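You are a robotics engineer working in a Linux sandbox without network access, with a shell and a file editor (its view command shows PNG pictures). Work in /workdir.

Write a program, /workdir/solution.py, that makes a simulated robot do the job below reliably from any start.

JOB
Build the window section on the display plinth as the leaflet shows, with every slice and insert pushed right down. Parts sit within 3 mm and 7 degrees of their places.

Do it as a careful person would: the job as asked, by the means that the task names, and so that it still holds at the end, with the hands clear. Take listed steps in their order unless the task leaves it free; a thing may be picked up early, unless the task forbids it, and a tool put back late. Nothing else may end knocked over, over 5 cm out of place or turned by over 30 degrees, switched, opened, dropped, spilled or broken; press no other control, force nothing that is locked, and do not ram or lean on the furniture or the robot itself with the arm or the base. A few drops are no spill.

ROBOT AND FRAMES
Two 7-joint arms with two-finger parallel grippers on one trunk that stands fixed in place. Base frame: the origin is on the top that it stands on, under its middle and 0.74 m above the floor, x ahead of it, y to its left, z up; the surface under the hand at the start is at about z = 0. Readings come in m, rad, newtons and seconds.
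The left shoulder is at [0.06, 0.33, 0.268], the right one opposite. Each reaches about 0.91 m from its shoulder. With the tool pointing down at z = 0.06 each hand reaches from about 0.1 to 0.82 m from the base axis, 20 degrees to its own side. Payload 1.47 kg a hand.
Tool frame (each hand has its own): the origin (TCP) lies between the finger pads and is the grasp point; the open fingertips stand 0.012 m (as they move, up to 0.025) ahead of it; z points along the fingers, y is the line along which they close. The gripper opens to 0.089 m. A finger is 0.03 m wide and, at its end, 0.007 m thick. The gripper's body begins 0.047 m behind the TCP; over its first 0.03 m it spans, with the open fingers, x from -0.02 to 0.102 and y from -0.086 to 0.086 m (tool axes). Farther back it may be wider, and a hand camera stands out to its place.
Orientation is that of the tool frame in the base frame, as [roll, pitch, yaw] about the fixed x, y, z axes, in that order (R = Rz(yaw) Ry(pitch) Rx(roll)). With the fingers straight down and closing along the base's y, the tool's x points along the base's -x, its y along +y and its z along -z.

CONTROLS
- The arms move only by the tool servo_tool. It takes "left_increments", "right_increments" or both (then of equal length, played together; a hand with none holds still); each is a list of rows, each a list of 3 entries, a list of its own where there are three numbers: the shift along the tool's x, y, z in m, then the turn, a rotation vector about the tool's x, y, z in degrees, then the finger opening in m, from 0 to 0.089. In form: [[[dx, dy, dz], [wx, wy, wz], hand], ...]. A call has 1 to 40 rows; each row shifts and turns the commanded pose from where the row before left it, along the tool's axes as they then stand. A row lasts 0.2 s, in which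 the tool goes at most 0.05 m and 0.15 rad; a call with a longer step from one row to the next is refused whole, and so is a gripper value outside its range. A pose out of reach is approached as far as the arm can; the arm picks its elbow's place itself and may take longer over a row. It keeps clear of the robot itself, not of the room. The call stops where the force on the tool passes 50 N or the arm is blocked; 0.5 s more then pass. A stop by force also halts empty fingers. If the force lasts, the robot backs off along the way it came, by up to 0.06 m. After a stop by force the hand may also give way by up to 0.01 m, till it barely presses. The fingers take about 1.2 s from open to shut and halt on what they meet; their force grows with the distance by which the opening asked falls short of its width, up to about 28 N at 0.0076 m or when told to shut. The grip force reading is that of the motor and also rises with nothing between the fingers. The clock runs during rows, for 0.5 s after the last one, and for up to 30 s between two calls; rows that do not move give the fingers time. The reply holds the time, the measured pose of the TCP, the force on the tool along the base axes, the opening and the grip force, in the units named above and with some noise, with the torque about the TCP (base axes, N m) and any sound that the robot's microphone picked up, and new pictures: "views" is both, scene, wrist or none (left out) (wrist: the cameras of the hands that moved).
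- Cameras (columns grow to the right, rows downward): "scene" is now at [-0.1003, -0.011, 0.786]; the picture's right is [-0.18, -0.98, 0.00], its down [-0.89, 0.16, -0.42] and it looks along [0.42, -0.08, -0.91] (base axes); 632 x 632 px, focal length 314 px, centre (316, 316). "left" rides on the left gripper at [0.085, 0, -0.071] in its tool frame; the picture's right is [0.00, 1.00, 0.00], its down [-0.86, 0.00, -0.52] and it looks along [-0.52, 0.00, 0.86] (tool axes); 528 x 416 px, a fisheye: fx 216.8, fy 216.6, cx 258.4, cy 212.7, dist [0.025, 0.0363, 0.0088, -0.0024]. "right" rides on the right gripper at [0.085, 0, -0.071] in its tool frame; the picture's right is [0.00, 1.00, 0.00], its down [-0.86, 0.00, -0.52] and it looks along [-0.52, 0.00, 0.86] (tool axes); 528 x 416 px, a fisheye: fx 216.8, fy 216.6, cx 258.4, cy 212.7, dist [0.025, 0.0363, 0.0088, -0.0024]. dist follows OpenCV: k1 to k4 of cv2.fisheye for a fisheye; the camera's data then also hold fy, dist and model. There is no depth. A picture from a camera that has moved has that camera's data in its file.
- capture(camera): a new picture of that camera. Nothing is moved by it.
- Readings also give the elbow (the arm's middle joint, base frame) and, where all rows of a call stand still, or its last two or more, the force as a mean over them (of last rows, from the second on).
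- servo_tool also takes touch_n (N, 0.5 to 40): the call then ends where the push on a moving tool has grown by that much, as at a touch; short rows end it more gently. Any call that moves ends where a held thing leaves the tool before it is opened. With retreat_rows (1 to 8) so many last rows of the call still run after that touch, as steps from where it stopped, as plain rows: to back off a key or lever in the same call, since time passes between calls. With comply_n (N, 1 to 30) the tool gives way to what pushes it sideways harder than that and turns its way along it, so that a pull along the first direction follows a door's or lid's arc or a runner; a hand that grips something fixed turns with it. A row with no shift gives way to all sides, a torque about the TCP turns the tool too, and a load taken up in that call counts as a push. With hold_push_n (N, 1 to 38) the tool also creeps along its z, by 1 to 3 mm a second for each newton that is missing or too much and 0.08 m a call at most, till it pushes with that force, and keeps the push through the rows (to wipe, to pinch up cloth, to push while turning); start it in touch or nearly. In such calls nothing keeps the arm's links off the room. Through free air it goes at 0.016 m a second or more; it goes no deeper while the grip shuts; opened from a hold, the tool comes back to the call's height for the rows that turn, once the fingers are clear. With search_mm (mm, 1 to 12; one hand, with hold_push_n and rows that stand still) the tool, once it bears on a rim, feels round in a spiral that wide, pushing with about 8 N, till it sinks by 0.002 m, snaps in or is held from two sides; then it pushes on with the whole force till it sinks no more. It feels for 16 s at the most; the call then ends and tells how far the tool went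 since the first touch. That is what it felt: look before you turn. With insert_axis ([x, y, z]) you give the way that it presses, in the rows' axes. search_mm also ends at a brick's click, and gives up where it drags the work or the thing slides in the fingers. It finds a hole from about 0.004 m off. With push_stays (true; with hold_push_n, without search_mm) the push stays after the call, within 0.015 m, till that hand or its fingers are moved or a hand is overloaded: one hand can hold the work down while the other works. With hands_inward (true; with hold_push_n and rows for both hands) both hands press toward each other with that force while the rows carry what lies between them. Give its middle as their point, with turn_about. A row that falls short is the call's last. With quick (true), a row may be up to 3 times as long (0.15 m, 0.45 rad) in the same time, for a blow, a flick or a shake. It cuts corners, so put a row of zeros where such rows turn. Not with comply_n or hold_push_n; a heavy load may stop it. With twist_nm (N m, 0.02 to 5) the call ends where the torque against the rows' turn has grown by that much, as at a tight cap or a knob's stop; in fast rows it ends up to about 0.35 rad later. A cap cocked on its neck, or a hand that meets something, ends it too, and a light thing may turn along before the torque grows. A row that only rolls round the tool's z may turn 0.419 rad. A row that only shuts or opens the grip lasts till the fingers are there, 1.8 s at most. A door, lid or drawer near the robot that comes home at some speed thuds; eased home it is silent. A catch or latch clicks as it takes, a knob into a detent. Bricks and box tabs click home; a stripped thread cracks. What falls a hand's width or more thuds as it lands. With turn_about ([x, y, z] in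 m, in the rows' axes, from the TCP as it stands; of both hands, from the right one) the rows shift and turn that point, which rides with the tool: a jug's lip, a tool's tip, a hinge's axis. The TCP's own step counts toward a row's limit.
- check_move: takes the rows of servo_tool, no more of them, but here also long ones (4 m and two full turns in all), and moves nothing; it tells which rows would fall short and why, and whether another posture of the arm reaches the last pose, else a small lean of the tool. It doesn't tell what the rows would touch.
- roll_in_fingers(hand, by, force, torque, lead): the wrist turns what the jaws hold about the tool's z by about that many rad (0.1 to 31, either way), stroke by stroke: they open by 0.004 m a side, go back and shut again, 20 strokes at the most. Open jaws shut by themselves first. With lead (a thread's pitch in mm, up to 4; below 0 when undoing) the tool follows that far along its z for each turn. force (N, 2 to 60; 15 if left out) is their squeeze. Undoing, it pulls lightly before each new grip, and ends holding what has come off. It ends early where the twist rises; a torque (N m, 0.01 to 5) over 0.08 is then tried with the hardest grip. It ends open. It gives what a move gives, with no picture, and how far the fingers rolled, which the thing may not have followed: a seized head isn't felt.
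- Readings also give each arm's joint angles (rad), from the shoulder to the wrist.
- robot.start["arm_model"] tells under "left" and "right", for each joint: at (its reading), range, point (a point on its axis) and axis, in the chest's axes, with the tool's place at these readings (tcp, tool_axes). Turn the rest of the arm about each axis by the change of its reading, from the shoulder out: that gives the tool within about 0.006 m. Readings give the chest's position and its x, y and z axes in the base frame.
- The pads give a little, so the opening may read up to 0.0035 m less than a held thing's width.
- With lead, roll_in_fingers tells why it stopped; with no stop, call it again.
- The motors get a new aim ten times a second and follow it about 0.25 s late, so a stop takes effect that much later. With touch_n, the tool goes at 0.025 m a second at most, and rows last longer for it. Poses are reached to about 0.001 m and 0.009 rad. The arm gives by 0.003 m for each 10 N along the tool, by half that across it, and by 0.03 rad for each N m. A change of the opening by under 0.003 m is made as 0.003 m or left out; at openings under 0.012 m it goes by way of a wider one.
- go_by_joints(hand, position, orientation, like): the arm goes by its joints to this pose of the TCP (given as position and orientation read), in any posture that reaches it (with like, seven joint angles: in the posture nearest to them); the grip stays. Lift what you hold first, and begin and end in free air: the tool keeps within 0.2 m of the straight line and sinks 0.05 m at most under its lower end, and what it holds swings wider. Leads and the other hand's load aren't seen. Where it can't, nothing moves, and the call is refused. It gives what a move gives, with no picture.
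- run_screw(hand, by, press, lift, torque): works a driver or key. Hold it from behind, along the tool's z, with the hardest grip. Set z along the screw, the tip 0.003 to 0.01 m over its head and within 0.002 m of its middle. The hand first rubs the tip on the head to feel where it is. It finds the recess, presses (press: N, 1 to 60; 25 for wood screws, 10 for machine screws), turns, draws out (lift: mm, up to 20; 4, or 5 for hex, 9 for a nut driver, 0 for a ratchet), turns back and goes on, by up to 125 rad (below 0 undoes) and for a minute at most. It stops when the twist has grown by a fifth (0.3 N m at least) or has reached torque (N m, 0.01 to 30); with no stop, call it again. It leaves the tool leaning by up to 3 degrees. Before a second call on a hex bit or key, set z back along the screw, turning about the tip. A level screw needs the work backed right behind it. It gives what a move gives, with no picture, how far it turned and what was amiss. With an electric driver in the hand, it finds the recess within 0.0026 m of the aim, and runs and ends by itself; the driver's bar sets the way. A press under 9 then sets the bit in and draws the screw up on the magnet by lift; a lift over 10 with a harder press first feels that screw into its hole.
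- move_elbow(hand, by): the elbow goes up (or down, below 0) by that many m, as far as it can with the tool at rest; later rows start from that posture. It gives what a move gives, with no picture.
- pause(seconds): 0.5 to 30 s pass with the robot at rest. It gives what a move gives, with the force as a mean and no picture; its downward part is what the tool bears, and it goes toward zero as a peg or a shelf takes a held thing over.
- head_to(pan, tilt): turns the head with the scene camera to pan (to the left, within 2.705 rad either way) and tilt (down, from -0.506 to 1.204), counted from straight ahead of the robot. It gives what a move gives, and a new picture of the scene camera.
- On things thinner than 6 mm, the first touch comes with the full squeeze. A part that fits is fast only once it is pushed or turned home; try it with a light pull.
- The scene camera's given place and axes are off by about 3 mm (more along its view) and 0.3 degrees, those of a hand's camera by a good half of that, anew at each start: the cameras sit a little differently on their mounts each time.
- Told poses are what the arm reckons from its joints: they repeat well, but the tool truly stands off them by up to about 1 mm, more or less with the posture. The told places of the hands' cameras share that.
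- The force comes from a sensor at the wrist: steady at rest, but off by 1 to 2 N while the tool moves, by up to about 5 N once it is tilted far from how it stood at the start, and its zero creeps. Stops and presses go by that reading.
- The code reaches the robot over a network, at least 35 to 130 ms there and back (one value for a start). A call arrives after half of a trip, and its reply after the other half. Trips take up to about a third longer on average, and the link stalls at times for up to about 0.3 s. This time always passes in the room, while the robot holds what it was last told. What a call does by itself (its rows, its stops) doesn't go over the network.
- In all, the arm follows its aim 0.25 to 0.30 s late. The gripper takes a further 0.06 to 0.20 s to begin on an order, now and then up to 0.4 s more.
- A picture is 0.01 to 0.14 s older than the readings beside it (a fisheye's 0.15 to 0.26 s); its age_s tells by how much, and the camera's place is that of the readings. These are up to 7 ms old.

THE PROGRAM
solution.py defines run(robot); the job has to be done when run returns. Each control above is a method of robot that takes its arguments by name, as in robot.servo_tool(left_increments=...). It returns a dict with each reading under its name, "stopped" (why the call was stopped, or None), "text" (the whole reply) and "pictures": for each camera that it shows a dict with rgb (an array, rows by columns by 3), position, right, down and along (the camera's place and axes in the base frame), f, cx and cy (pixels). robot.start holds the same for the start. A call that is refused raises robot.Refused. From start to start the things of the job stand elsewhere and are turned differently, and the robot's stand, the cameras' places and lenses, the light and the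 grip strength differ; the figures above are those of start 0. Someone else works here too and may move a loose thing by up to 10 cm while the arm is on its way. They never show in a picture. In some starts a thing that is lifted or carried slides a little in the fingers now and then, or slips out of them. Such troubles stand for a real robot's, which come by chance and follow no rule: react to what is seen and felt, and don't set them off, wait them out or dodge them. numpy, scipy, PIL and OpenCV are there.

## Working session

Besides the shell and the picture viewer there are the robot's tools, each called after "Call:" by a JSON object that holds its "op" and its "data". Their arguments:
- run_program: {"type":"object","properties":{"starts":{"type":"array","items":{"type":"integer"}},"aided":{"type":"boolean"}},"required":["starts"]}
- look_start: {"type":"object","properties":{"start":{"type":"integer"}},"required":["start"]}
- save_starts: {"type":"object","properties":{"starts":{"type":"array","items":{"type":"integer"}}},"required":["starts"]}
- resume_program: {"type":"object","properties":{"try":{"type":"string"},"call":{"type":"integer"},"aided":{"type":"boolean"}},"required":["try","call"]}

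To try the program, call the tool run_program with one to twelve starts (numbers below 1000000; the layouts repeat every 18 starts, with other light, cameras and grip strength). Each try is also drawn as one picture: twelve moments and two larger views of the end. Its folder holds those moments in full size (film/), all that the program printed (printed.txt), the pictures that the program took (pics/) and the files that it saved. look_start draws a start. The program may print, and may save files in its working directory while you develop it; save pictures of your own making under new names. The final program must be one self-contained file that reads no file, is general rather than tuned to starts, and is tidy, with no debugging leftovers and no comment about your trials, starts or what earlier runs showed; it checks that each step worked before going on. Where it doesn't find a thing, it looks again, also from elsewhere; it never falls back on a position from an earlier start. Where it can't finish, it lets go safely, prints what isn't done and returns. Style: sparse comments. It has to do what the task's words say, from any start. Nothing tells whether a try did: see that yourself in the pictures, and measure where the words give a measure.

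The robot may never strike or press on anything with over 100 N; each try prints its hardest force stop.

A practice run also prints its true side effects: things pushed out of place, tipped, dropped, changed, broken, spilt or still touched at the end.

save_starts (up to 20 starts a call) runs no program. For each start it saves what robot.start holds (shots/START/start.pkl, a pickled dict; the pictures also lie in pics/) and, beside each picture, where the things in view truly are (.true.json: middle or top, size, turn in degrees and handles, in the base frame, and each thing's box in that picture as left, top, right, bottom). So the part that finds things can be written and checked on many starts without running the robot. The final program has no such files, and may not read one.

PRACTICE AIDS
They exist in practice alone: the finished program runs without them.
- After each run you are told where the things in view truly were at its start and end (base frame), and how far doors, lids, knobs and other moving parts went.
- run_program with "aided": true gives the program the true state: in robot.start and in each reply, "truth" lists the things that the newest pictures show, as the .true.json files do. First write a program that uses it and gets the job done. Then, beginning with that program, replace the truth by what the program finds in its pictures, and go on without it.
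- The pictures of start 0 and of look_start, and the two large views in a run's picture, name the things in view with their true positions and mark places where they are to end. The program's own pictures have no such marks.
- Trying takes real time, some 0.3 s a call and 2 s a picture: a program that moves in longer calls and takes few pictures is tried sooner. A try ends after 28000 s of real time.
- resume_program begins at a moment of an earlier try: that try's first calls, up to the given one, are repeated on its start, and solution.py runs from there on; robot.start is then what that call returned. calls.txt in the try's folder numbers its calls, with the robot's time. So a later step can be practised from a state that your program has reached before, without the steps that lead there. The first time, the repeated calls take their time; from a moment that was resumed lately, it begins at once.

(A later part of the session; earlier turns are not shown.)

```bash
cd /workdir; sed -n 420,1000p solution.py
```

```text
# ---------------------------------------------------------------- finding things

IN_HAND = [0.5 * MM, 0.3 * MM, 2 * MM, 0.3 * DEG, 2 * DEG, 0.3 * DEG]


def weigh(d, w, reach):
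    return w / (1 + (d / (0.35 * reach)) ** 2) ** 2 / 0.6 ** 2


def fit(views, shape, T, sigma, reaches=(5, 3, 2, 1.5), frame=None, blockers=()):
    """Pose near T that matches the pictures, with the share of edges seen there and their number.

    sigma is the doubt in T: three shifts and three turns along and about the axes of frame."""
    frame = pose(T[:3, 3]) if frame is None else frame
    A, pivot = frame[:3, :3], frame[:3, 3]
    prior, x, moved = 1 / np.asarray(sigma) ** 2, np.zeros(6), T
    for reach in reaches:
        measured = [measure(v, shape, moved, reach, blockers) for v in views]
        say, P, g, d, w, plain = map(np.concatenate, zip(*measured))
        if len(d) < 12:
            return T, 0.0, 0
        J = np.hstack([g @ A, np.cross(P - pivot - A @ x[:3], g) @ A])
        step = np.zeros(6)
        for scale in (2.0, 1.4, 1.0):
            W = say * weigh(d - J @ step, w, reach * scale)
            step = np.linalg.solve(J.T @ (J * W[:, None]) + np.diag(prior), J.T @ (W * d) - prior * x)
        x += step
        moved = frame @ pose(x[:3], rot(x[3:])) @ inv(frame) @ T
    agree = np.minimum(w / 0.45, 1) * np.exp(-((d - J @ step) / 0.8) ** 2)
    lying = abs(moved[2, 2]) < 0.8
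    return moved, float(max(agree.mean(), lying * np.average(agree, weights=plain))), len(d)


def slide(down, tilt, forward=0.0):
    return pose((forward, 0, down), rot(EY * tilt))


def in_hand(view, shape, tool, held, blockers):
    """The part's pose in the tool's frame; it was held there last, and may have slid down or swung since."""
    best, shape = (0.35, held), shape.shaded()
    for down, tilt in [(0, 0), *itertools.product((2, 5, 8), (-6, -3, 0, 3, 6))]:
        guess = tool @ slide(down * MM, tilt * DEG) @ held
        T, share, _ = fit([view], shape, guess, IN_HAND, (3, 2, 1.5), tool, blockers)
        best = max(best, (share + 0.06 * (down == 0), inv(tool) @ T), key=lambda found: found[0])
    return best[1]


def edge_on(view, shape, tool, held):
    """As in_hand for a thin part: its corners must explain the sharp steps in the strip between the fingers."""
    eye, angles = apply(inv(tool), view.T[:3, 3]), np.arange(15, 85, 0.1) * DEG
    strip = eye * (1, 0, 1) + 0.11 * np.column_stack([-np.cos(angles), 0 * angles, np.sin(angles)])
    light = sum(view.read(view.light, view.project(apply(tool, strip + EY * k * MM))) for k in (-0.3, 0.3)) / 2
    slope, true = (np.linalg.norm(ndimage.gaussian_filter1d(values, 1.5, 0, 1), axis=1)
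                   for values in (light ** (1 / GAMMA), light))
    peaks, about = signal.find_peaks(slope, prominence=1.0, wlen=15)
    steps = angles[[k - 2 + np.argmax(true[k - 2:k + 3]) if k > 1 else k for k in peaks]]
    sharp = about['prominences'] / (about['prominences'] + 4)

    P, R = apply(held, shape.points), held[:3, :3]
    facing = np.maximum(*((normal @ R.T * (eye - P)).sum(1) for normal in (shape.n1, shape.n2))) > 0
    x, _, z = P[facing & (np.abs(shape.tangent @ R[1]) > 0.9) & (np.abs(P[:, 1]) < 1.2 * MM)].T
    slides = np.mgrid[-3:10:0.3, -10:10:0.2, -1:1.1:0.5].reshape(3, -1, 1)
    down, tilt, forward = slides * np.array([MM, DEG, MM])[:, None, None]
    seen = np.arctan2(z * np.cos(tilt) - x * np.sin(tilt) + down - eye[2],
                      eye[0] - x * np.cos(tilt) - z * np.sin(tilt) - forward)
    met = np.exp(-(np.abs(seen[..., None] - steps).min(1) / (0.35 * DEG)) ** 2)
    inside = (steps > seen.min(1, keepdims=True)) & (steps < seen.max(1, keepdims=True))
    far = (slides[..., 0].T ** 2) @ [1, 2, 10]
    score = (met - inside * (1 - met)) @ sharp + 0.3 * np.exp(-far / 8) - far / 300
    k = np.argmax(score)
    return slide(down[k, 0], tilt[k, 0], forward[k, 0]) @ held


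def calibrate(views, T):
    """Fit the views' shared camera mount, in place, together with the plinth's pose."""
    mount, shape = views[0].camera.mount, SHAPES['plinth']
    prior = 1 / np.array([3 * MM] * 3 + [0.3 * DEG] * 3 + [0.02, 0.02, 0.1 * MM, 0.02 * DEG, 0.02 * DEG, 0.1]) ** 2
    x = np.zeros(12)
    x[:6] = np.r_[mount[:3, 3], rotvec(mount[:3, :3])]
    for reach in (9, 7, 5, 3, 2, 1.5, 1.5):
        H, b = np.diag(prior), -prior * x
        for v in views:
            say, P, g, d, w, _ = measure(v, shape, T, reach)
            W, C = say * weigh(d, w, reach), v.T
            J = np.hstack([-g @ C[:3, :3], -np.cross(P - C[:3, 3], g) @ C[:3, :3], g, np.cross(P - T[:3, 3], g)])
            H, b = H + J.T @ (J * W[:, None]), b + J.T @ (W * d)
        step = np.linalg.solve(H, b)
        x += step
        mount[:] = pose(x[:3], rot(x[3:6]))
        T = pose(T[:3, 3] + step[6:9], rot(step[9:]) @ T[:3, :3])
    return T


def plan_view(views, colour, levels, lo, hi, cell):
    """Over each cell of the bench: how far the colour fills all levels, or with no colour the slope of brightness."""
    P = np.stack([grid(lo, hi, cell, z) for z in levels])
    total, weight = 0, 0
    for v in views:
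        maps = v.project(P).astype(np.float32)

        def seen(image):
            return np.min([cv2.remap(image, uv, None, cv2.INTER_LINEAR) for uv in maps], 0)

        ray = v.T[:3, 3] - P[-1]
        w = (seen(v.clear) * ray[..., 2] / np.linalg.norm(ray, axis=-1) ** 3 * v.focal[0] ** 2)[..., None]
        if colour:
            value = seen(likeness(cv2.GaussianBlur(v.rgb, (0, 0), 0.7), colour))[..., None]
        else:
            image = cv2.GaussianBlur(seen(v.rgb.mean(2)), (0, 0), 0.7 * MM / cell)
            g = np.stack(np.gradient(image, cell / MM)[::-1], -1)
            value = g / np.sqrt((g ** 2).sum(-1, keepdims=True) + 5.0 ** 2)
        total, weight = total + value * w, weight + w
    return (total / (weight + 2e4)).astype(np.float32)


def footprint(things, origin, size, cell):
    mask = np.zeros(size, np.uint8)
    for T, boxes in things:
        for box in boxes:
            at = (apply(T, corners(box))[:, :2] - origin) / cell
            cv2.fillConvexPoly(mask, cv2.convexHull((at * 16).round().astype(np.int32)), 1, shift=4)
    return mask


def stamps(shape, T, half, cell, filled):
    """The patterns that plan_view shows of the shape at T: its footprint against each side, or its top's edges."""
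    if filled:
        mask = footprint([(T, shape.boxes)], -half * cell, (2 * half + 1, 2 * half + 1), cell)
        gap = ndimage.distance_transform_edt(1 - mask) * cell
        y, x = np.indices(mask.shape) - half
        quarter = (np.arctan2(y, x) - math.atan2(T[1, :3].sum(), T[0, :3].sum())) // (math.pi / 2) % 4
        sides = [(gap > 1.6 * MM) & (gap < 6.1 * MM) & (quarter == k) for k in range(4)]
        return [(mask / mask.sum() - side / max(side.sum(), 1)).astype(np.float32) for side in sides]
    top = (shape.kind != OUTLINE) & (shape.n1 @ T[2, :3] > 0.9)
    inward, at = -shape.n2[top] @ T[:2, :3].T, apply(T, shape.points[top])[:, :2] / cell + half
    out, corner = np.zeros((2 * half + 1, 2 * half + 1, 2), np.float32), np.floor(at).astype(int)
    for step in ((0, 0), (0, 1), (1, 0), (1, 1)):
        k = corner + step
        np.add.at(out, (k[:, 1], k[:, 0]), inward * np.prod(1 - np.abs(at - k), axis=1)[:, None])
    return [out / int(top.sum())]


def candidates(views, shape, lo, hi, taken=(), cell=1.5 * MM, count=4, base=0.0):
    """The likeliest poses of the shape standing in a rectangle of the bench."""
    radius, foot = np.linalg.norm(shape.points[:, :2], axis=1).max(), shape.points[:, 2].min()
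    half = int((radius + 7 * MM) / cell) + 1
    filled = shape.colour not in ('white', 'steel')
    levels = base + foot + (shape.height - foot) * np.array([0.1, 0.5, 0.9] if filled else [1.0])
    field = plan_view(views, filled and shape.colour, levels, np.add(lo, -half * cell), np.add(hi, half * cell), cell)
    span = 2 * math.pi / shape.turns
    best, turn = -1.0, 0.0
    for yaw in np.linspace(0, span, math.ceil(span / min(10 * DEG, 2.2 * cell / radius)), endpoint=False):
        patterns = stamps(shape, flat(0, 0, yaw), half, cell, filled)
        score = np.sort([cv2.matchTemplate(field, p, cv2.TM_CCORR) for p in patterns], 0)[:2].mean(0)
        best, turn = np.maximum(best, score), np.where(score > best, yaw, turn)
    best[footprint(taken, lo, best.shape, cell) > 0] = -1
    found = []
    for _ in range(count):
        i, j = np.unravel_index(np.argmax(best), best.shape)
        found.append((float(best[i, j]), flat(lo[0] + j * cell, lo[1] + i * cell, turn[i, j], base)))
        cv2.circle(best, (int(j), int(i)), int(0.02 / cell), -1.0, -1)
    return found


def colour_cloud(views, colour, lo, hi, cell, taken):
    """For each small cube over the bench, indexed z, y, x: how far all views see the colour there."""
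    P = np.stack([grid(lo, hi, cell, z) for z in np.arange(0, 0.15, cell)])
    total, weight = 0, 0.5
    for v in views:
        uv = v.project(P).astype(np.float32).reshape(-1, P.shape[2], 2)
        like, clear = (cv2.remap(image.astype(np.float32), uv, None, cv2.INTER_LINEAR)
                       for image in (likeness(cv2.GaussianBlur(v.rgb, (0, 0), 0.7), colour), v.clear))
        total, weight = total + like * clear, weight + clear
    cloud = (total / weight).reshape(P.shape[:3]) ** 2
    for T, boxes in taken:
        Q = apply(inv(T), P)
        for low, high in boxes:
            cloud[((Q > low - MM) & (Q < high + MM)).all(-1)] = 0
    return cloud


def look_alikes(shape, T):
    """T and the other poses in which the shape fills about the same room."""
    box = shape.mark[1] if shape.mark and shape.mark[0] == shape.colour else shape.boxes[0]
    size, middle = box[1] - box[0], pose(box.mean(0))
    turns = [R for R in Rotation.create_group('O').as_matrix() if np.all(np.abs(R) @ size < 1.45 * size)]
    return [T @ middle @ pose(R=R) @ inv(middle) for R in sorted(turns, key=lambda R: -R.trace())]


def tumbled(views, shape, lo, hi, taken, count=3):
    """Groups of likely poses of the shape lying anyhow in a rectangle of the bench."""
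    colour, box = shape.mark or (shape.colour, shape.boxes[0])
    cell, half = max(3 * MM, np.prod(hi - lo) ** 0.5 / 190), (box[1] - box[0]) / 2
    cloud = colour_cloud(views, colour, lo, hi, cell, taken)
    lattice = np.array([k for k in itertools.product((-1, -0.4, 0.4, 1), repeat=3) if np.abs(k).max() == 1])
    points = np.vstack([lattice * (half - 1 * MM), lattice * half + np.trunc(lattice) * 5 * MM])
    signs, rng = np.repeat([1, -0.7], len(lattice)) / len(lattice), np.random.default_rng(0)
    blobs, found = ndimage.gaussian_filter(cloud, np.median(half) / 2 / cell), []
    for _ in range(count):
        seed = np.array(np.unravel_index(np.argmax(blobs), blobs.shape)[::-1]) * cell
        at, turn = np.tile(seed, (1500, 1)), Rotation.random(1500, rng)
        for spread in np.geomspace(1, 0.06, 20):
            at = at + rng.normal(0, 9 * MM * spread, at.shape)
            turn = Rotation.from_rotvec(rng.normal(0, 0.3 * spread, at.shape)) * turn
            cubes = (at[:, :, None] + turn.as_matrix() @ points.T) / cell
            score = ndimage.map_coordinates(cloud, cubes.swapaxes(0, 1)[::-1], order=1) @ signs
            keep = np.repeat(np.argsort(-score)[:60], 15)
            at, turn = at[keep], turn[keep]
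        T, margin = pose(at[0], turn[0].as_matrix()), np.array([[-0.02], [0.02]])
        used = [(T, [box - box.mean(0) + margin]), (pose(seed), [margin * np.ones(3)])]
        blobs[:, footprint(used, 0, blobs.shape[1:], cell) > 0] = -1
        middle, R = T[:3, 3] + np.r_[lo, 0], T[:3, :3]
        if colour != shape.colour:
            turns = [rot(EZ * yaw * DEG) @ rot(EX * tilt * DEG) for yaw in range(0, 360, 15) for tilt in (0, 90, 180)]
        else:
            pillar = abs(R[2] @ (half > 3 * np.median(half))) > 0.9
            yaws = range(0, 180 if pillar else 1, 20)
            turns = [rot(EZ * yaw * DEG) @ P[:3, :3] for yaw in yaws for P in look_alikes(shape, pose(R=R))]
        found.append((score.max(), [pose(middle, R) @ pose(-box.mean(0)) for R in turns]))
    return [poses for score, poses in found if score >= 0.5 * max(0, *(f[0] for f in found))]


def pale_edges(views, T):
    """How plainly the glazing at T shows the pale cut edges that its panes have at the top alone."""
    lines = np.array([[(x, y + k, 75) for x in range(-18, 33, 2) for y in (-12, 12)] for k in (-4.5, 0, 4.5)]) * MM
    total = 0
    for v in views:
        uv = v.project(apply(T, lines))
        left, middle, right = v.read(v.rgb[..., 1], uv)[..., 0]
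        ridge = np.clip(middle - np.maximum(left, right), 0, 30) * v.read(v.clear, uv[1])[:, 0]
        total += ridge.mean()
    return total


def leaflet_in(view):
    """The pose in which the leaflet's border best parts light from dark."""
    shape, shifts = SHAPES['leaflet'], grid((0.25, -0.45), (0.75, 0.3), 0.012).reshape(-1, 1, 3)
    image, found = cv2.GaussianBlur(view.rgb.min(2), (0, 0), 1.5), []
    for yaw in np.arange(-114, -65, 4) * DEG:
        T = flat(0, 0, yaw) @ SLOPE
        inner, outer = (view.read(image, view.project(apply(T, (shape.points + shape.n2 * k)[::4]) + shifts))
                        for k in (-8 * MM, 10 * MM))
        score = np.clip(inner - outer, -20, 50).mean((1, 2))
        found.append((score.max(), shifted(T, shifts[np.argmax(score), 0])))
    return max(found, key=lambda f: f[0])[1]


# ---------------------------------------------------------------- the arms

DOWN = np.diag([-1.0, 1.0, -1.0])
WIDEST = 0.089
USUAL_JOINTS = [0.35, -0.8, -0.7, 2.3, -0.55, 1.5, -1.7]
BODY = [np.array(b) for b in ([[-0.022, -0.086, -0.08], [0.022, 0.086, -0.05]],
                              [[-0.022, -0.036, -0.11], [0.104, 0.036, -0.047]],
                              [[-0.05, -0.05, -0.3], [0.05, 0.05, -0.08]])]


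def tool_at(p, yaw=0.0, lean=0.0):
    """The tool pointing down; a positive lean lowers the camera's side."""
    return pose(p, rot(EZ * yaw) @ rot(-EY * lean) @ DOWN)


def heading(T):
    return math.atan2(-T[0, 1], T[1, 1])


def drawn_back(tool, by):
    """The tool raised by so much along the slot between its fingers."""
    up = EZ - tool[:3, 1] * tool[2, 1]
    return shifted(tool, up * by / up[2])


def tip_ahead(gap):
    """The fingers swing on 55 mm links, so their tips advance as they close."""
    return math.sqrt(0.055 ** 2 - (gap / 2 - 0.009) ** 2) - 0.030


def finger_boxes(gap):
    tip, y = tip_ahead(gap), gap / 2
    boxes = []
    for x, y0, y1, z0, z1 in [(0.015, y, y + 0.008, tip - 0.032, tip), (0.016, y, y + 0.02, tip - 0.048, tip - 0.032),
                              (0.02, y, y + 0.042, -0.08, tip - 0.048)]:
        boxes += [np.array([[-x, y0, z0], [x, y1, z1]]), np.array([[-x, -y1, z0], [x, -y0, z1]])]
    return boxes


def hand_boxes(gap):
    return finger_boxes(gap) + BODY


def solids(things):
    """Middles, axes and half sizes of the boxes of things given as (pose, boxes)."""
    rows = [(apply(T, box.mean(0)), T[:3, :3].T, (box[1] - box[0]) / 2) for T, boxes in things for box in boxes]
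    return [np.array(column) for column in zip(*rows)]


def clearance(first, second):
    """A lower bound on the distance between two sets of solids, below zero where they overlap."""
    (a, A, ha), (b, B, hb) = first, second
    A, B = np.broadcast_arrays(A[:, None], B[None])
    across = np.cross(A[:, :, :, None], B[:, :, None]).reshape(len(a), len(b), 9, 3)
    axes = unit(np.concatenate([A, B, across + 1e-6 * EZ], 2))
    apart = np.abs(np.einsum('ijkx,ijx->ijk', axes, b[None] - a[:, None]))
    apart -= np.einsum('ijkn,in->ijk', np.abs(axes @ A.swapaxes(2, 3)), ha)
    apart -= np.einsum('ijkn,jn->ijk', np.abs(axes @ B.swapaxes(2, 3)), hb)
    return float(apart.max(2).min())


def legs(start, stops, shift, turn, ease=False):
    """Poses along stops given as (pose, unwrapped heading), at most shift and turn apart."""
    out = []
    for (A, a), (B, b) in zip([start, *stops], stops):
        Sa, Sb = rot(-EZ * a) @ A[:3, :3], rot(-EZ * b) @ B[:3, :3]
        swing, d = rotvec(Sa.T @ Sb), B[:3, 3] - A[:3, 3]
        n = max(1, math.ceil(np.linalg.norm(d) / shift), math.ceil((abs(b - a) + np.linalg.norm(swing)) / turn))
        steps = np.array([0.5] + [1.0] * (n - 1) + [0.5]) if ease and n > 1 else np.ones(n)
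        for s in np.cumsum(steps) / steps.sum():
            out.append(pose(A[:3, 3] + d * s, rot(EZ * (a + (b - a) * s)) @ Sa @ rot(swing * s)))
    return out


class Arm:
    """One arm; aim is its commanded pose and turn the unwrapped heading of that."""

    def __init__(self, robot, side, state):
        self.robot, self.side, self.state = robot, side, state
        self.sign = 1 if side == 'left' else -1
        self.camera, self.plinth, self.zero = Camera(), None, np.zeros(6)
        self.opening = self.gap
        self.aim = self.T
        self.turn = heading(self.aim)

    def reading(self, name):
        return self.state[f'{self.side}_{name}']

    @property
    def T(self):
        return pose(self.reading('position'), Rotation.from_euler('xyz', self.reading('orientation')).as_matrix())

    @property
    def gap(self):
        return self.reading('finger_gap')

    @property
    def wrench(self):
        return np.r_[self.reading('contact_force'), self.reading('torque')] - self.zero

    def tare(self):
        self.send([self.aim] * 3)
        self.zero += self.wrench

    def near(self, T):
        return T, self.turn + wrap(heading(T) - self.turn)

    def rows(self, poses):
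        rows = []
        for A, B in zip([self.aim, *poses], poses):
            step = inv(A) @ B
            rows.append([step[:3, 3].tolist(), (rotvec(step[:3, :3]) / DEG).tolist(), float(self.opening)])
        return {f'{self.side}_increments': rows}

    def reaches(self, stops):
        poses = legs((self.aim, self.turn), stops, 0.12, 0.6)
        if len(poses) > 40:
            poses = legs((self.aim, self.turn), stops, 0.5, 1.5)
        try:
            return 'short' not in self.robot.check_move(**self.rows(poses))['text']
        except self.robot.Refused:
            return False

    def send(self, poses, **options):
        """Play the poses; tells whether the tool got there unhindered."""
        try:
            self.state.update(self.robot.servo_tool(**self.rows(poses), **{'views': 'none', **options}))
        except self.robot.Refused:
            return False
        passed = min(range(len(poses)), key=lambda k: np.linalg.norm((poses[k] - self.T) @ [0.1, 0, 0, 1]))
        give = (5 + 0.8 * np.linalg.norm(self.wrench[:3])) * MM
        arrived = not self.state['stopped'] and np.linalg.norm(self.T[:3, 3] - poses[-1][:3, 3]) < give
        for T in poses if arrived else poses[:passed + 1]:
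            self.turn += wrap(heading(T) - self.turn)
        self.aim = poses[-1]
        if not arrived:
            self.aim, self.turn = self.near(self.T)
        return arrived

    def follow(self, stops, speed=1.0, **options):
        poses = legs((self.aim, self.turn), stops, 0.045 * speed, 0.14 * min(1.0, 1.3 * speed), ease=True)
        return all(self.send(poses[k:k + 40], **options) for k in range(0, len(poses), 40))

    def move(self, T, speed=1.0, **options):
        return self.follow([self.near(T)], speed, **options)

    def settle(self, T, speed=0.5):
        """Move to T in free air and take out what is left of the error, down to the arm's own steps."""
        for _ in range(3):
            if not self.move(T, speed):
                return False
            shift, twist = self.T[:3, 3] - T[:3, 3], rotvec(self.T[:3, :3] @ T[:3, :3].T)
            shift, twist = shift * (np.abs(shift) > 0.65 * MM), twist * (np.abs(twist) > 0.4 * DEG)
            if not shift.any() and not twist.any():
                break
            self.aim = pose(T[:3, 3] + shift, rot(twist) @ T[:3, :3])
        return True

    def creep(self, goal):
        """Step down to goal, steering against the arm's give and yielding to side forces.

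        Yields the height left, the force and the torque after each step."""
        slack, force, stride = np.zeros(2), np.zeros(3), 3 * MM
        for _ in range(70):
            step = goal[:3, 3] - self.T[:3, 3]
            if step[2] > -0.5 * MM:
                break
            if force[2] > 2:
                slack = np.clip(slack + 0.5 * (force[:2] * 0.25 * MM - step[:2] - slack), -2.5 * MM, 2.5 * MM)
                step[:2] = 0.8 * (step[:2] + slack) + force[:2] * 0.12 * MM
            else:
                step[:2] = (step[:2] + slack) * (np.abs(step[:2] + slack) > 0.55 * MM)
            step[2] = np.clip(step[2], -stride, -1 * MM)
            end = shifted(self.aim, step)
            if not self.send([shifted(self.aim, step / 2)] + [end] * 3):
                break
            before, (force, torque) = force, np.split(self.wrench, 2)
            stride = 4.5 * MM if force[2] > 8 and abs(force[2] - before[2]) < 1.5 else 2.5 * MM
            yield self.T[2, 3] - goal[2, 3], force, torque

    def relax(self):
        """Take the load off by letting the aim come to where the tool is."""
        self.move(self.T, 0.1)

    def rise(self, by):
        T = drawn_back(self.aim, by)
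        any(self.move(T, 0.3) for _ in range(3))

    def grip(self, opening):
        self.opening = float(np.clip(opening, 0, WIDEST))
        self.send([self.aim])

    def look(self):
        self.send([self.aim], views='wrist')
        return View(self.state['pictures'][self.side], self.camera, (self.T, finger_boxes(self.gap)))

    def home(self):
        """Take the parking place in the usual posture, from which the wrist can turn either way."""
        self.move(raised(self.aim, max(0, 0.36 - self.aim[2, 3])))
        T = tool_at((0.30, self.sign * 0.52, 0.36), self.sign * math.pi / 2)
        angles = Rotation.from_matrix(T[:3, :3]).as_euler('xyz').tolist()
        for _ in range(2):
            try:
                self.state.update(self.robot.go_by_joints(hand=self.side, position=T[:3, 3].tolist(),
                                                          orientation=angles, like=USUAL_JOINTS))
                break
            except self.robot.Refused:
                self.move(pose(T[:3, 3], self.aim[:3, :3]))
        self.aim = self.T
        self.turn = heading(self.aim)


# ---------------------------------------------------------------- planning

# Where the fingers take each part: pad middle x, y, closing direction (degrees), width, depth of the tips, opening.
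GRIPS = {
    'cill': [(2.5, -13, 0, 28, 22, 20), (2.5, -42, 0, 28, 22, 20)],
    'frame': [(-10, 0, 90, 70, 22, 62), (-10, -4, 0, 54, 22, 46), (0, 24, 0, 74, 22, 66)],
    'sash': [(4, 0, 90, 68, 22, 60), (-1, -1, 0, 48, 22, 40), (9, 22, 0, 68, 22, 60), (-10, -26, 0, 66, 22, 58)],
    'square steel': [(0, 0, 90, 31, 20, 0), (0, 0, 0, 31, 20, 0)],
    'wide steel': [(0, 0, 90, 32, 20, 0), (0, 0, 0, 41, 20, 0)],
    'yellow foam': [(0, 0, 90, 12, 20, 0), (0, 0, 0, 47, 20, 32)],
    'green foam': [(0, 0, 90, 11.5, 19, 0), (0, 0, 0, 41, 20, 26)],
    'glazing': [(-3, 0, 90, 28, 22, 25), (0, 0, 0, 70, 22, 67)],
    'bridge': [(0, 0, 0, 5, 16, 0), (0, 0, 90, 28, 12, 0)],
    'bead': [(0, -6, 0, 20, 16, 12), (-2, 0.5, 90, 23, 20, 15)],
}
# Where the fingers can span a lying part from cut face to cut face: x, y on a wall and its outward direction.
END_GRIPS = {'cill': [(16.5, -8, 0), (-11.5, -8, 180)],
             'frame': [(17, -7, 0), (-37, 0, 180), (-10, 35, 90), (-10, -35, 270)],
             'sash': [(23, -7, 0), (-25, 6, 180), (0, 34, 90), (0, -34, 270)],
             'yellow foam': [(23.5, 0, 0), (0, 6, 90)], 'green foam': [(20.5, 0, 0), (0, 6, 90)]}
# The sides on which a part stands firm and can be taken again, where that isn't all four.
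SIDES = {'cill': [-EY], 'frame': [-EX, EY], 'sash': [EY, -EY], 'bridge': [EY, -EY]}
BENCH = (np.eye(4), [np.array([[-1, -1, -0.1], [1, 1, 0]])])
POSTS = [(flat(x, y, k * math.pi / 4), [np.array([[-r, -0.42 * r, 0], [r, 0.42 * r, top]])]) for k in range(4)
         for x, y, r, top in [(0, 0, 0.045, 0.9), (0.06, 0.33, 0.06, 0.35), (0.06, -0.33, 0.06, 0.35)]]
POST_SOLIDS = solids(POSTS)


def heights(T, boxes):
    z = [apply(T, corners(box))[:, 2] for box in boxes]
    return np.min(z), np.max(z)


def upright(T):
    return T[2, 2] > math.cos(12 * DEG)


def posture(arm, T):
    """T with its heading wound into the wrist's range, and how awkward it is for the arm."""
    wrist = (T[:3, 3] - 0.247 * T[:3, 2])[:2]
    own, other = wrist - (0.06, arm.sign * 0.33), wrist - (0.06, -arm.sign * 0.33)
    middle = arm.sign * 2.85 + 0.7 * math.atan2(own[1], own[0])
    off = wrap(heading(T) - middle)
    tight = [0.2 - np.hypot(*own), np.hypot(*own) - 0.6, 0.13 - np.hypot(*wrist), 0.3 - np.hypot(*other)]
    lean = np.interp(math.atan2(-T[2, 0], -T[2, 2]) / DEG, [-70, -60, -45, -30, -15, 0, 15, 30, 50, 60],
                     [99, 2.5, 1.3, 0.7, 0.3, 0, 0.7, 2.0, 2.5, 99])
    cost = (off / math.pi) ** 6 + 25 * sum(max(0, t) for t in tight) + lean + 8 * T[2, 1] ** 2
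    return (T, middle + off), cost


def roomy(T):
    """T, moved out from the robot's trunk and shoulders if it is close to them."""
    for x, y, radius in [(0, 0, 0.16), (0.06, 0.33, 0.22), (0.06, -0.33, 0.22)]:
        out = np.array([max(T[0, 3] - x, 0.02), T[1, 3] - y, 0])
        T = shifted(T, unit(out) * max(0, radius - np.linalg.norm(out)))
    return T


def routes(start, goal, room, cruise, load=()):
    """Clear ways from start to goal, both (pose, heading), over the things on the bench; a load is kept low."""
    def body(T):
        return [(T, hand_boxes(0.06))] + [(T @ held, boxes) for held, boxes in load]

    def above(T, turn, level):
        return raised(T, max(0, level - min(heights(*thing)[0] for thing in body(T)))), turn

    def clear(T, margin):
        if load and clearance(solids(body(T)[1:]), POST_SOLIDS) < 0:
            return False
        return clearance(solids(body(T)), room) > margin

    def cramped(T):
        x, y = (T[:3, 3] - 0.247 * T[:3, 2])[:2]
        return min(np.hypot(x - 0.06, abs(y) - 0.33), np.hypot(T[0, 3] - 0.06, abs(T[1, 3]) - 0.33), x + 0.08) < 0.2

    def way(level, detour):
        ends = [above(*start, level), above(*goal, level)]
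        bends = [(pose((detour[0], T[1, 3], T[2, 3] + detour[1]), T[:3, :3]), turn) for T, turn in ends if detour]
        return [ends[0], *bends, ends[1]]

    a, b = way(cruise, None)
    detours = [None, (0.32, 0), (0.26, 0), (0.26, 0.12)]
    if np.hypot(*(a[0] - b[0])[:2, 3]) + 0.1 * abs(a[1] - b[1]) > 0.13 and any(map(cramped, legs(a, [b], 0.04, 0.4))):
        detours = detours[1:] + detours[:1]
    levels = [(level, 18 * MM) for level in (0.052, 0.08, 0.1) if load] + [(cruise, 6 * MM)]
    for detour in detours:
        for level, margin in levels:
            stops = way(level, detour)
            if all(clear(T, margin) for T in [stops[0][0], *legs(stops[0], stops[1:], 0.02, 0.2)]):
                yield [*stops, goal]
                break


def faces(name, standing):
    """Each grip with how poor it is, and a frame on the face that the hand comes from: z outward, y across the pads."""
    shape = SHAPES[name]
    for rank, (x, y, direction, width, depth, opening) in enumerate(GRIPS[name]):
        top, poor = flat(x * MM, y * MM, (direction - 90) * DEG, shape.height), 0.3 * rank + (rank > 1)
        for face in [top] + [top @ pose((0, 0, -shape.height), rot(EY * math.pi))] * (shape.turns == 1):
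            yield face, (width, depth, opening), poor
            if not standing:
                yield face, (width, depth - 14, opening), poor + 2
    for x, y, direction in END_GRIPS.get(name, []):
        wall = flat(x * MM, y * MM, direction * DEG, shape.height / 2) @ pose(R=np.column_stack([EY, EZ, EX]))
        span = shape.height / MM
        for turn in [0, math.pi][:shape.turns]:
            yield flat(0, 0, turn) @ wall, (span, 10, span - (20 if 'foam' in name else 8)), 0


def resting(shape, attitude):
    """The shape's pose on the bench, over the origin."""
    T = pose(R=attitude)
    return shifted(T, -shape.middle(T) * (1, 1, 0) - EZ * heights(T, shape.boxes)[0])


class Grasp:
    """A way to hold the part that is at T: G is the tool's pose in the part's frame."""

    def __init__(self, shape, T, face, size, flip, lean):
        self.shape, self.start = shape, T
        self.width, depth, self.opening = np.multiply(size, MM)
```

```bash
cd /workdir; sed -n 1000,1400p solution.py
```

```text
        self.width, depth, self.opening = np.multiply(size, MM)
        self.thin = self.width < 13 * MM
        self.wide = min(WIDEST, self.width + (11 if self.thin else 16) * MM)
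        G = tool_at((0, 0, 0), flip * DEG, lean * DEG) @ pose((0, 0, 0.01 - tip_ahead(self.width)))
        depth += (8 if upright(T) else 24) * MM * abs(math.sin(lean * DEG))
        self.G = face @ raised(G, -depth - heights(G, finger_boxes(self.width))[0])

    def room(self, T, others, lift=0.0):
        tool = drawn_back(T @ self.G, lift)
        return min(clearance(solids([(tool, hand_boxes(gap))]), others) for gap in (self.width, self.wide))

    def back_off(self, others):
        """Hold the part higher up, as far as the bench and its neighbours demand; tells how far."""
        for lift in np.arange(0, 25, 0.5) * MM:
            if self.room(self.start, others, lift) > 1.2 * MM:
                self.G = inv(self.start) @ drawn_back(self.start @ self.G, lift)
                return lift
        return None

    def sweep(self, T, gap):
        """What the hand, so far open, passes through on its way to or from the part at T."""
        return solids([(drawn_back(T @ self.G, lift), hand_boxes(gap)) for lift in np.arange(0, 0.1, 0.012)])

    def holds(self):
        """Whether the pads meet the part and nothing else of the hand does."""
        part, tip = solids([(np.eye(4), self.shape.boxes)]), tip_ahead(self.width)
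        pad = np.array([[-0.015, -0.05, tip - 0.03], [0.015, 0.05, tip]])
        body, pads = (clearance(solids([(self.G, boxes)]), part) for boxes in (BODY, [pad]))
        return body > 3 * MM and pads < -2.5 * MM and self.frees(self.start, self.wide)

    def frees(self, T, gap):
        return clearance(self.sweep(T, gap), solids([(T, self.shape.boxes)])) > 0

    def over(self, T):
        """The tool's pose with the whole hand clear above the part at T."""
        top, tips = heights(T, self.shape.boxes)[1], heights(T @ self.G, hand_boxes(self.wide))[0]
        return drawn_back(T @ self.G, top + 0.015 - tips)

    def short(self, T, others):
        """How far above T the part has to be let go for the fingers to stay clear."""
        for lift in np.arange(0, 36) * MM:
            if clearance(solids([(raised(T @ self.G, lift), hand_boxes(self.width + 4 * MM))]), others) > 1 * MM:
                return lift
        return None


# ---------------------------------------------------------------- the job

# Waypoints (mm along the plinth's axes, from the part's place) that keep a part off its neighbours on the way down.
ENTRY = {'frame': [(3, 0, 14), (0, 0, 14)], 'sash': [(0, -3, 14), (0, 0, 14)], 'bead': [(2.5, -2.5, 14), (0, 0, 14)],
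         'glazing': [(-1.5, -2.5, 15), (-1.5, 0, 15), (-1.5, 0, 5), (0.3, 0, 5)]}
SURVEYS = [[(0.26, 0.50, 135, 0), (0.48, 0.44, 90, -15), (0.45, 0.18, 90, -15), (0.22, 0.13, 180, -10)],
           [(0.20, 0.52, 180, -15), (0.40, 0.55, 180, 0), (0.40, 0.32, 135, -15), (0.32, 0.08, 90, 0)]]
PLINTH_AREA = (0.05, -0.35), (0.55, 0.35)
SEARCH_ORDER = ['holder', 'sash', 'frame', 'cill', 'glazing', 'bead', 'square steel', 'wide steel', *SLOTS]
LEVEL = [4 * MM, 4 * MM, 0.1 * MM, 0.01 * DEG, 0.01 * DEG, 8 * DEG]
LOOSE = [3 * MM, 3 * MM, 3 * MM, 2 * DEG, 2 * DEG, 4 * DEG]
SNUG = [0.7 * MM, 0.7 * MM, 0.5 * MM, 0.5 * DEG, 0.5 * DEG, 1 * DEG]
IN_SLOT = [3 * MM, 3 * MM, 0.1 * MM, 2 * DEG, 2 * DEG, 3 * DEG]
TUMBLED = [5 * MM, 5 * MM, 5 * MM, 8 * DEG, 8 * DEG, 8 * DEG]
ROUGH = [10 * MM, 10 * MM, 10 * MM, 8 * DEG, 8 * DEG, 8 * DEG]
CLOSE = (8, 5, 3, 2, 1.5)
SURE = 0.45
LEANS = range(-90, 91, 15)

# Finger opening (mm) for pressing a part down, and the most that may take (N).
PRESSES = {'square steel': (22, 44), 'wide steel': (22, 44), 'yellow foam': (14, 44), 'green foam': (14, 44),
           'bridge': (0, 10), 'bead': (6, 10)}

Plan = collections.namedtuple('Plan', 'cost arm grasp pick put end short final')


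class Mishap(Exception):
    """A step went wrong in a way that a new attempt may mend."""


def is_insert(name):
    return SEATS[name][0] != 'plinth'


def either_way_up(name, T):
    """T and, for a part that is the same upside down, that pose too; the more upright one first."""
    return sorted([T] + [SHAPES[name].upended(T)] * (SHAPES[name].turns > 1), key=lambda T: -T[2, 2])


def best_of(matches):
    return max(matches, key=lambda found: found[1], default=(None, 0.0))


class Job:
    def __init__(self, robot):
        self.robot, self.state = robot, dict(robot.start)
        self.arms = [Arm(robot, side, self.state) for side in ('right', 'left')]
        self.arm, self.held = self.arms[0], None
        self.where, self.last_seen, self.built, self.balked = {}, {}, [], []

    # ---- the bench as it is known

    def things(self, but=(), near=None):
        things = [(T, SHAPES[name].boxes) for name, T in self.where.items() if name not in but]
        things.append((self.where['plinth'], SLAB + [WALL]))
        return [thing for thing in things if near is None or np.linalg.norm(thing[0][:3, 3] - near[:3, 3]) < 0.25]

    def room(self, but=()):
        return solids(self.things(but) + [BENCH])

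    def whole_bench(self):
        P = apply(self.where['plinth'], corners(TOP))[:, :2]
        return np.array([np.maximum(P.min(0), (-0.03, -1)), P.max(0)])

    def routes(self, start, goal, name=None, held=None):
        tops = [heights(T, SHAPES[part].boxes)[1] for part, T in self.where.items() if part in SEATS and part != name]
        load = [(held, SHAPES[name].boxes)] if name else []
        return routes(start, goal, self.room([name]), max(0.128, max(tops, default=0) + 0.014), load)

    def seats(self, name):
        host, x, y = SEATS[name]
        T, turns = self.where[host], SHAPES[name].turns
        at = apply(T, (x * MM, y * MM, 0))
        return [flat(at[0], at[1], yaw_of(T) + 2 * math.pi * k / turns, DECK) for k in range(turns)]

    def nearest_seat(self, name, T):
        return min(self.seats(name), key=lambda seat: np.linalg.norm(seat - T))

    def error(self, name, T):
        """How far the part at T is off its place: sideways, upward and in angle."""
        seat, shape = self.nearest_seat(name, T), SHAPES[name]
        off = shape.middle(T) - shape.middle(seat)
        return np.hypot(*off[:2]), off[2], np.linalg.norm(rotvec(seat[:3, :3].T @ T[:3, :3]))

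    def seated(self, name, T):
        sideways, up, angle = self.error(name, T)
        return sideways < (2.3 if name == 'bridge' else 3) * MM and up < 2 * MM and angle < 5.5 * DEG

    def started(self, name, T):
        """Whether all that the part needs is a push."""
        sideways, up, angle = self.error(name, T)
        if is_insert(name):
            return sideways < 5 * MM and up < SHAPES[SEATS[name][0]].height and angle < 8 * DEG
        return name in PRESSES and up < 12 * MM and self.seated(name, raised(T, -up))

    def forget(self, name):
        self.last_seen[name] = SHAPES[name].middle(self.where.pop(name))

    # ---- moving about

    def go(self, T, name=None):
        arm = self.arm
        for stops in self.routes((arm.aim, arm.turn), posture(arm, T)[0], name, self.held):
            if arm.reaches(stops):
                return arm.follow(stops, 0.6 if name else 1.0)
        return False

    def park(self):
        arm, T = self.arm, tool_at((0.30, self.arm.sign * 0.52, 0.30), self.arm.sign * math.pi / 2)
        if np.linalg.norm(arm.aim - T) > 0.1 and not self.go(T):
            arm.home()

    def use(self, arm):
        """Park the other arm, and take this arm's own reckoning of the plinth."""
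        if arm is not self.arm:
            self.park()
        self.arm = arm
        if arm.plinth is not None:
            change = arm.plinth @ inv(self.where['plinth'])
            for name in ['plinth', *self.built]:
                self.where[name] = change @ self.where[name]

    # ---- looking

    def survey(self, stations):
        views, sign = [], self.arm.sign
        self.arm.opening = WIDEST
        for x, y, yaw, lean in stations:
            if any(self.go(tool_at((x, sign * y, z), sign * yaw * DEG, lean * DEG)) for z in (0.24, 0.33)):
                views.append(self.arm.look())
        return views

    def circle(self, p, z, headings, back=0.03):
        """Pictures of the point p from those of the headings that can be reached."""
        poses = [roomy(tool_at(np.r_[p[:2], z] - rot(EZ * yaw) @ EX * back, yaw)) for yaw in headings]
        poses.sort(key=lambda T: posture(self.arm, T)[0][1])
        ends = [abs(posture(self.arm, T)[0][1] - self.arm.turn) for T in (poses[0], poses[-1])]
        return [self.arm.look() for T in poses[::1 if ends[0] < ends[1] else -1] if self.go(T)]

    def around(self, p, z, first, back):
        """As circle, all the way round, with the help of the other arm where this one doesn't reach."""
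        views = []
        for arm in sorted(self.arms, key=lambda arm: -arm.sign * p[1] - 0.4 * (arm is self.arm)):
            if len(views) < 2:
                self.use(arm)
                arm.opening = WIDEST
                views += self.circle(p, z, first + np.arange(4) * math.pi / 2, back)
        return views

    def side_view(self, name, T):
        """One more picture of the part at T, from a quarter turn away."""
        arm, shape = self.arm, SHAPES[name]
        p = np.r_[shape.middle(T)[:2], max(0.15, heights(T, shape.boxes)[1] + 0.04)]
        poses = [roomy(tool_at(p, arm.turn + k * 70 * DEG)) for k in (-1, 1)]
        poses.sort(key=lambda T: posture(arm, T)[1] + abs(posture(arm, T)[0][1] - arm.turn))
        return [arm.look()] if any(map(self.go, poses)) else []

    def match(self, name, views, guesses, sigma, reaches=CLOSE):
        """The best of the poses that the guesses lead to, and the share of its edges that the pictures show."""
        found = []
        for guess in guesses if views else ():
            P = apply(guess, SHAPES[name].points[::20])
            near = sorted(views, key=lambda v: -v.sees(P) / np.linalg.norm(v.T[:3, 3] - P.mean(0)))[:5]
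            T, share, count = fit(near, SHAPES[name], guess, sigma, reaches, blockers=self.things([name], guess))
            found.append((T, share * min(1, count / max(50, len(P) * len(near)))))
        return best_of(found)

    def locate(self, name, views, area, base=0.0):
        """The best match of a thing standing on the bench, or of a part from the holder in its slot."""
        if name in SLOTS:
            holders = [self.where['holder'] @ flat(0, 0, turn) for turn in (0, math.pi) if 'holder' in self.where]
            return self.match(name, views, [T @ SLOTS[name] for T in holders], IN_SLOT)
        others = self.things([name, *SLOTS] if name == 'holder' else [name])[:-1 if base else None] + POSTS
        found = [(*self.match(name, views, [guess], LEVEL, (5, 3, 2, 1.5)), score)
                 for score, guess in candidates(views, SHAPES[name], *area, others, count=6, base=base)]
        return max(found, key=lambda f: f[1] + f[2] / 2)[:2]

    def or_grounded(self, name, poses):
        """Each pose, and the same put down on the bench or the plinth's deck, squarely if it is nearly so."""
        shape = SHAPES[name]
        for T in poses:
            yield T
            middle, up = shape.middle(T), max([*T[:3, :3].T, *-T[:3, :3].T], key=lambda axis: axis[2])
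            T = pose(middle, rot(np.cross(up, EZ) * (up[2] > 0.97))) @ pose(-middle) @ T
            inside = np.abs(apply(inv(self.where['plinth']), middle)) < SLAB[0][1]
            yield raised(T, DECK * inside[:2].all() - heights(T, shape.boxes)[0])

    def search(self, name, views, area):
        """The best match of a part that may have come to rest anywhere and anyhow."""
        shape, found = SHAPES[name], [self.locate(name, views, area)]
        if found[0][1] < 0.8:
            seat = self.seats(name)[0]
            if np.all((area[0] < seat[:2, 3]) & (seat[:2, 3] < area[1])):
                lifts = np.arange(0, 60 if name in PRESSES else 15, 6) * MM
                matches = [self.match(name, views, [raised(seat, lift)], LOOSE) for lift in lifts]
                found += [(T, share) for T, share in matches if T[2, 3] > DECK - 3 * MM]
            found.append(self.locate(name, views, area, DECK))
            for guesses in tumbled(views, shape, *area, self.things([name]) + POSTS):
                rough = self.match(name, views, self.or_grounded(name, guesses), ROUGH, (16, 12, *CLOSE))[0]
                guesses = self.or_grounded(name, guesses + look_alikes(shape, rough))
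                found.append(self.match(name, views, guesses, TUMBLED))
        return best_of(found)

    def take_stock(self, views):
        for name in SEARCH_ORDER:
            if name not in self.where:
                T, share = self.locate(name, views, self.whole_bench())
                if share > 0.38:
                    self.where[name] = T

    def study_plinth(self):
        """Set the arm's camera right by the plinth's pegs; returns the pictures taken."""
        arm, plinth, wide = self.arm, SHAPES['plinth'], []
        for stations in SURVEYS:
            wide += self.survey(stations)
            if stations is not SURVEYS[0]:
                self.where['plinth'] = candidates(wide, plinth, *PLINTH_AREA)[0][1]
            p = apply(self.where['plinth'], (0, -0.03, 0))
            close = self.circle(p, 0.15, np.array([0, 0.5, 1]) * math.pi * arm.sign, 0.0)
            if close and fit(close, plinth, self.where['plinth'], LEVEL, (16, 12, *CLOSE))[1] > 0.08:
                close += self.circle(p, 0.06, np.array([0, 0.5]) * math.pi * arm.sign, -0.02)
                rough = candidates(close, plinth, *self.where['plinth'][:2, 3] + [[-0.03], [0.03]])[0][1]
                arm.plinth = calibrate(close + wide, calibrate(close, rough))
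                if fit(close, plinth, arm.plinth, LEVEL, (1.5,))[1] > 0.28:
                    self.use(arm)
                    return close + wide
            arm.camera.mount[:] = np.eye(4)
        raise Mishap('the plinth is not to be seen')

    def prepare(self):
        for arm in self.arms:
            arm.home()
        self.state.update(self.robot.head_to(pan=0.0, tilt=1.1))
        scene, views = View(self.state['pictures']['scene'], Camera()), []
        self.where['leaflet'] = leaflet_in(scene)
        self.where['plinth'] = candidates([scene], SHAPES['plinth'], *PLINTH_AREA, cell=3 * MM)[0][1]
        for arm in self.arms:
            self.use(arm)
            views += self.study_plinth()
        self.where['leaflet'] = self.match('leaflet', views, [self.where['leaflet']], LEVEL, (12, 8, 5, 3))[0]
        self.take_stock(views)
        if any(name not in self.where for name in SEATS):
            for arm in self.arms[::-1]:
                self.use(arm)
                views += self.survey(SURVEYS[1])
            self.take_stock(views)

    def follow_holder(self, views, area):
        old, (T, share) = self.where['holder'], self.locate('holder', views, area)
        if share > SURE:
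            change = T @ flat(0, 0, math.pi * (T[:2, 0] @ old[:2, 0] < 0)) @ inv(old)
            for name in {'holder', *SLOTS} & set(self.where) - set(self.built):
                self.where[name] = change @ self.where[name]

    def follow_neighbours(self, fallen, views):
        """A part that fell may have nudged those that stand by."""
        for name in SEARCH_ORDER:
            if name in SEATS and name in self.where and name not in [fallen, *self.built, *SLOTS]:
                p = self.where[name][:2, 3]
                if np.linalg.norm(p - self.where[fallen][:2, 3]) < 0.14:
                    T, share = self.locate(name, views, p + [[-0.04], [0.04]])
                    self.where[name] = T if share > 0.5 else self.where[name]

    def find(self, name):
        """Search round the place where the part was last seen, or else the whole bench."""
        shape, p, views = SHAPES[name], self.last_seen.pop(name, None), []
        if p is None:
            for arm in sorted(self.arms, key=lambda arm: arm is not self.arm):
                self.use(arm)
                views += self.survey(SURVEYS[0] + SURVEYS[1][::-1])
            T, share = self.search(name, views, self.whole_bench()) if views else (None, 0)
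            if share < 0.25:
                raise Mishap('it is not to be seen')
            p = shape.middle(T)
        views, area = self.around(p, 0.17, 0, 0.03) or views, p[:2] + [[-0.16], [0.16]]
        if not views:
            raise Mishap('it is out of reach')
        if name in SLOTS and 'holder' in self.where:
            self.follow_holder(views, area)
        T, share = self.search(name, views, area)
        if share > 0.3 and (share < 0.65 or shape.turns == 1 or not upright(T) or T[2, 3] > 8 * MM):
            self.where[name] = T
            views += self.around(shape.middle(T), heights(T, shape.boxes)[1] + 0.09, math.pi / 4, 0.06)
            del self.where[name]
            T, share = self.match(name, views, self.or_grounded(name, look_alikes(shape, T)), LOOSE)
        if share < SURE:
            raise Mishap('it is not to be seen')
        if name == 'glazing' and not upright(T):
            T = max(T, shape.upended(T), key=lambda T: pale_edges(views, T))
        self.where[name] = either_way_up(name, T)[0]
        self.follow_neighbours(name, views)

    # ---- choosing a way

    def free_spot(self, name, arm):
        """A place on the bench where the part can be set down and taken anew."""
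        others, T = solids(self.things([name])), self.where[name]
        spots = [flat(x, arm.sign * y) for x in np.arange(0.26, 0.5, 0.04) for y in np.arange(0.04, 0.5, 0.04)]
        probe = [np.array([[-0.02, -0.02, 0], [0.02, 0.02, 0.2]])]
        return min(spots, key=lambda S: 0.1 * np.linalg.norm(S[:3, 3] - T[:3, 3]) -
                   min(0.09, clearance(solids([(S, probe)]), others)))

    def grasps(self, name, room):
        """The ways to take the part as it is, each with how poor it is."""
        starts = either_way_up(name, self.where[name])
        grips = faces(name, upright(starts[0]))
        for T, (face, size, poor), flip, lean in itertools.product(starts, grips, (0, 180), LEANS):
            grasp = Grasp(SHAPES[name], T, face, size, flip, lean)
            if min(posture(arm, T @ grasp.G)[1] for arm in self.arms) > 6:
                continue
            lift = grasp.back_off(room)
            if lift is None or grasp.room(T, POST_SOLIDS) < 0 or not grasp.holds():
                continue
            if clearance(grasp.sweep(T, grasp.wide), room) > 0:
                yield grasp, poor + 40 * max(0, 0.012 - grasp.room(T, room)) + 60 * lift

    def ends(self, name, grasp, room, arm, spot):
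        """Where the part may go next: the pose, how far short of it to let go, whether it is its place, the detour."""
        standing, gap = upright(grasp.start), grasp.width + 4 * MM
        if name == 'bridge' or standing and (grasp.thin or name not in SLOTS):
            for seat in self.seats(name):
                short = grasp.short(seat, room)
                if short is not None and (short < 14 * MM or name in SLOTS or is_insert(name)):
                    yield seat, short, True, 0
        sides = [] if standing else SIDES.get(name, [EX, EY, -EX, -EY])
        rests = [(rot(np.cross(EZ, side) * math.pi / 2), 10) for side in sides] + [(np.eye(3), 2)] * (name != 'bridge')
        for attitude, penalty in rests + [(grasp.start[:3, :3], 20)] * (not standing):
            rest = resting(grasp.shape, attitude)
            if (rest @ grasp.G)[2, 2] > -0.4 or not grasp.frees(rest, gap):
                continue
            for k in range(8):
                end, detour = spot @ flat(0, 0, k * math.pi / 4) @ rest, penalty
                if not upright(end):
                    top = math.atan2(end[1, 2], end[0, 2])
                    regrips = [tool_at(end[:3, 3], top, 45 * DEG), tool_at(end[:3, 3], top + math.pi, -45 * DEG)]
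                    detour += sum(posture(arm, T)[1] for T in regrips)
                if grasp.room(raised(end, 8 * MM), room) > 7 * MM:
                    yield end, grasp.short(end, room) or 0.0, False, detour

    def plans(self, name):
        room, found = self.room([name]), []
        spots = {arm: self.free_spot(name, arm) for arm in self.arms}
        for (grasp, poor), arm in itertools.product(self.grasps(name, room), self.arms):
            pick, effort = posture(arm, grasp.start @ grasp.G)
            effort += poor + np.interp(-arm.sign * grasp.start[1, 3], [0, 0.2, 0.6], [0, 0.2, 5])
            balks = sum(np.linalg.norm((pick[0] - T) * (1, 1, 1, 5)) < 0.2 for T in self.balked)
            for end, short, final, detour in self.ends(name, grasp, room, arm, spots[arm]) if effort < 7 else ():
                put, strain = posture(arm, raised(end @ grasp.G, short))
                cost = effort + strain + 2 * balks + 10 * short + 0.05 * abs(pick[1] - put[1]) + detour
                found.append(Plan(cost, arm, grasp, pick, put, end, short, final))
        return sorted(found, key=lambda plan: plan.cost)

    def feasible(self, name, plans):
        """The first plan that an arm can follow, with its ways to the part and on from there."""
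        ways, checks = {}, 0
```

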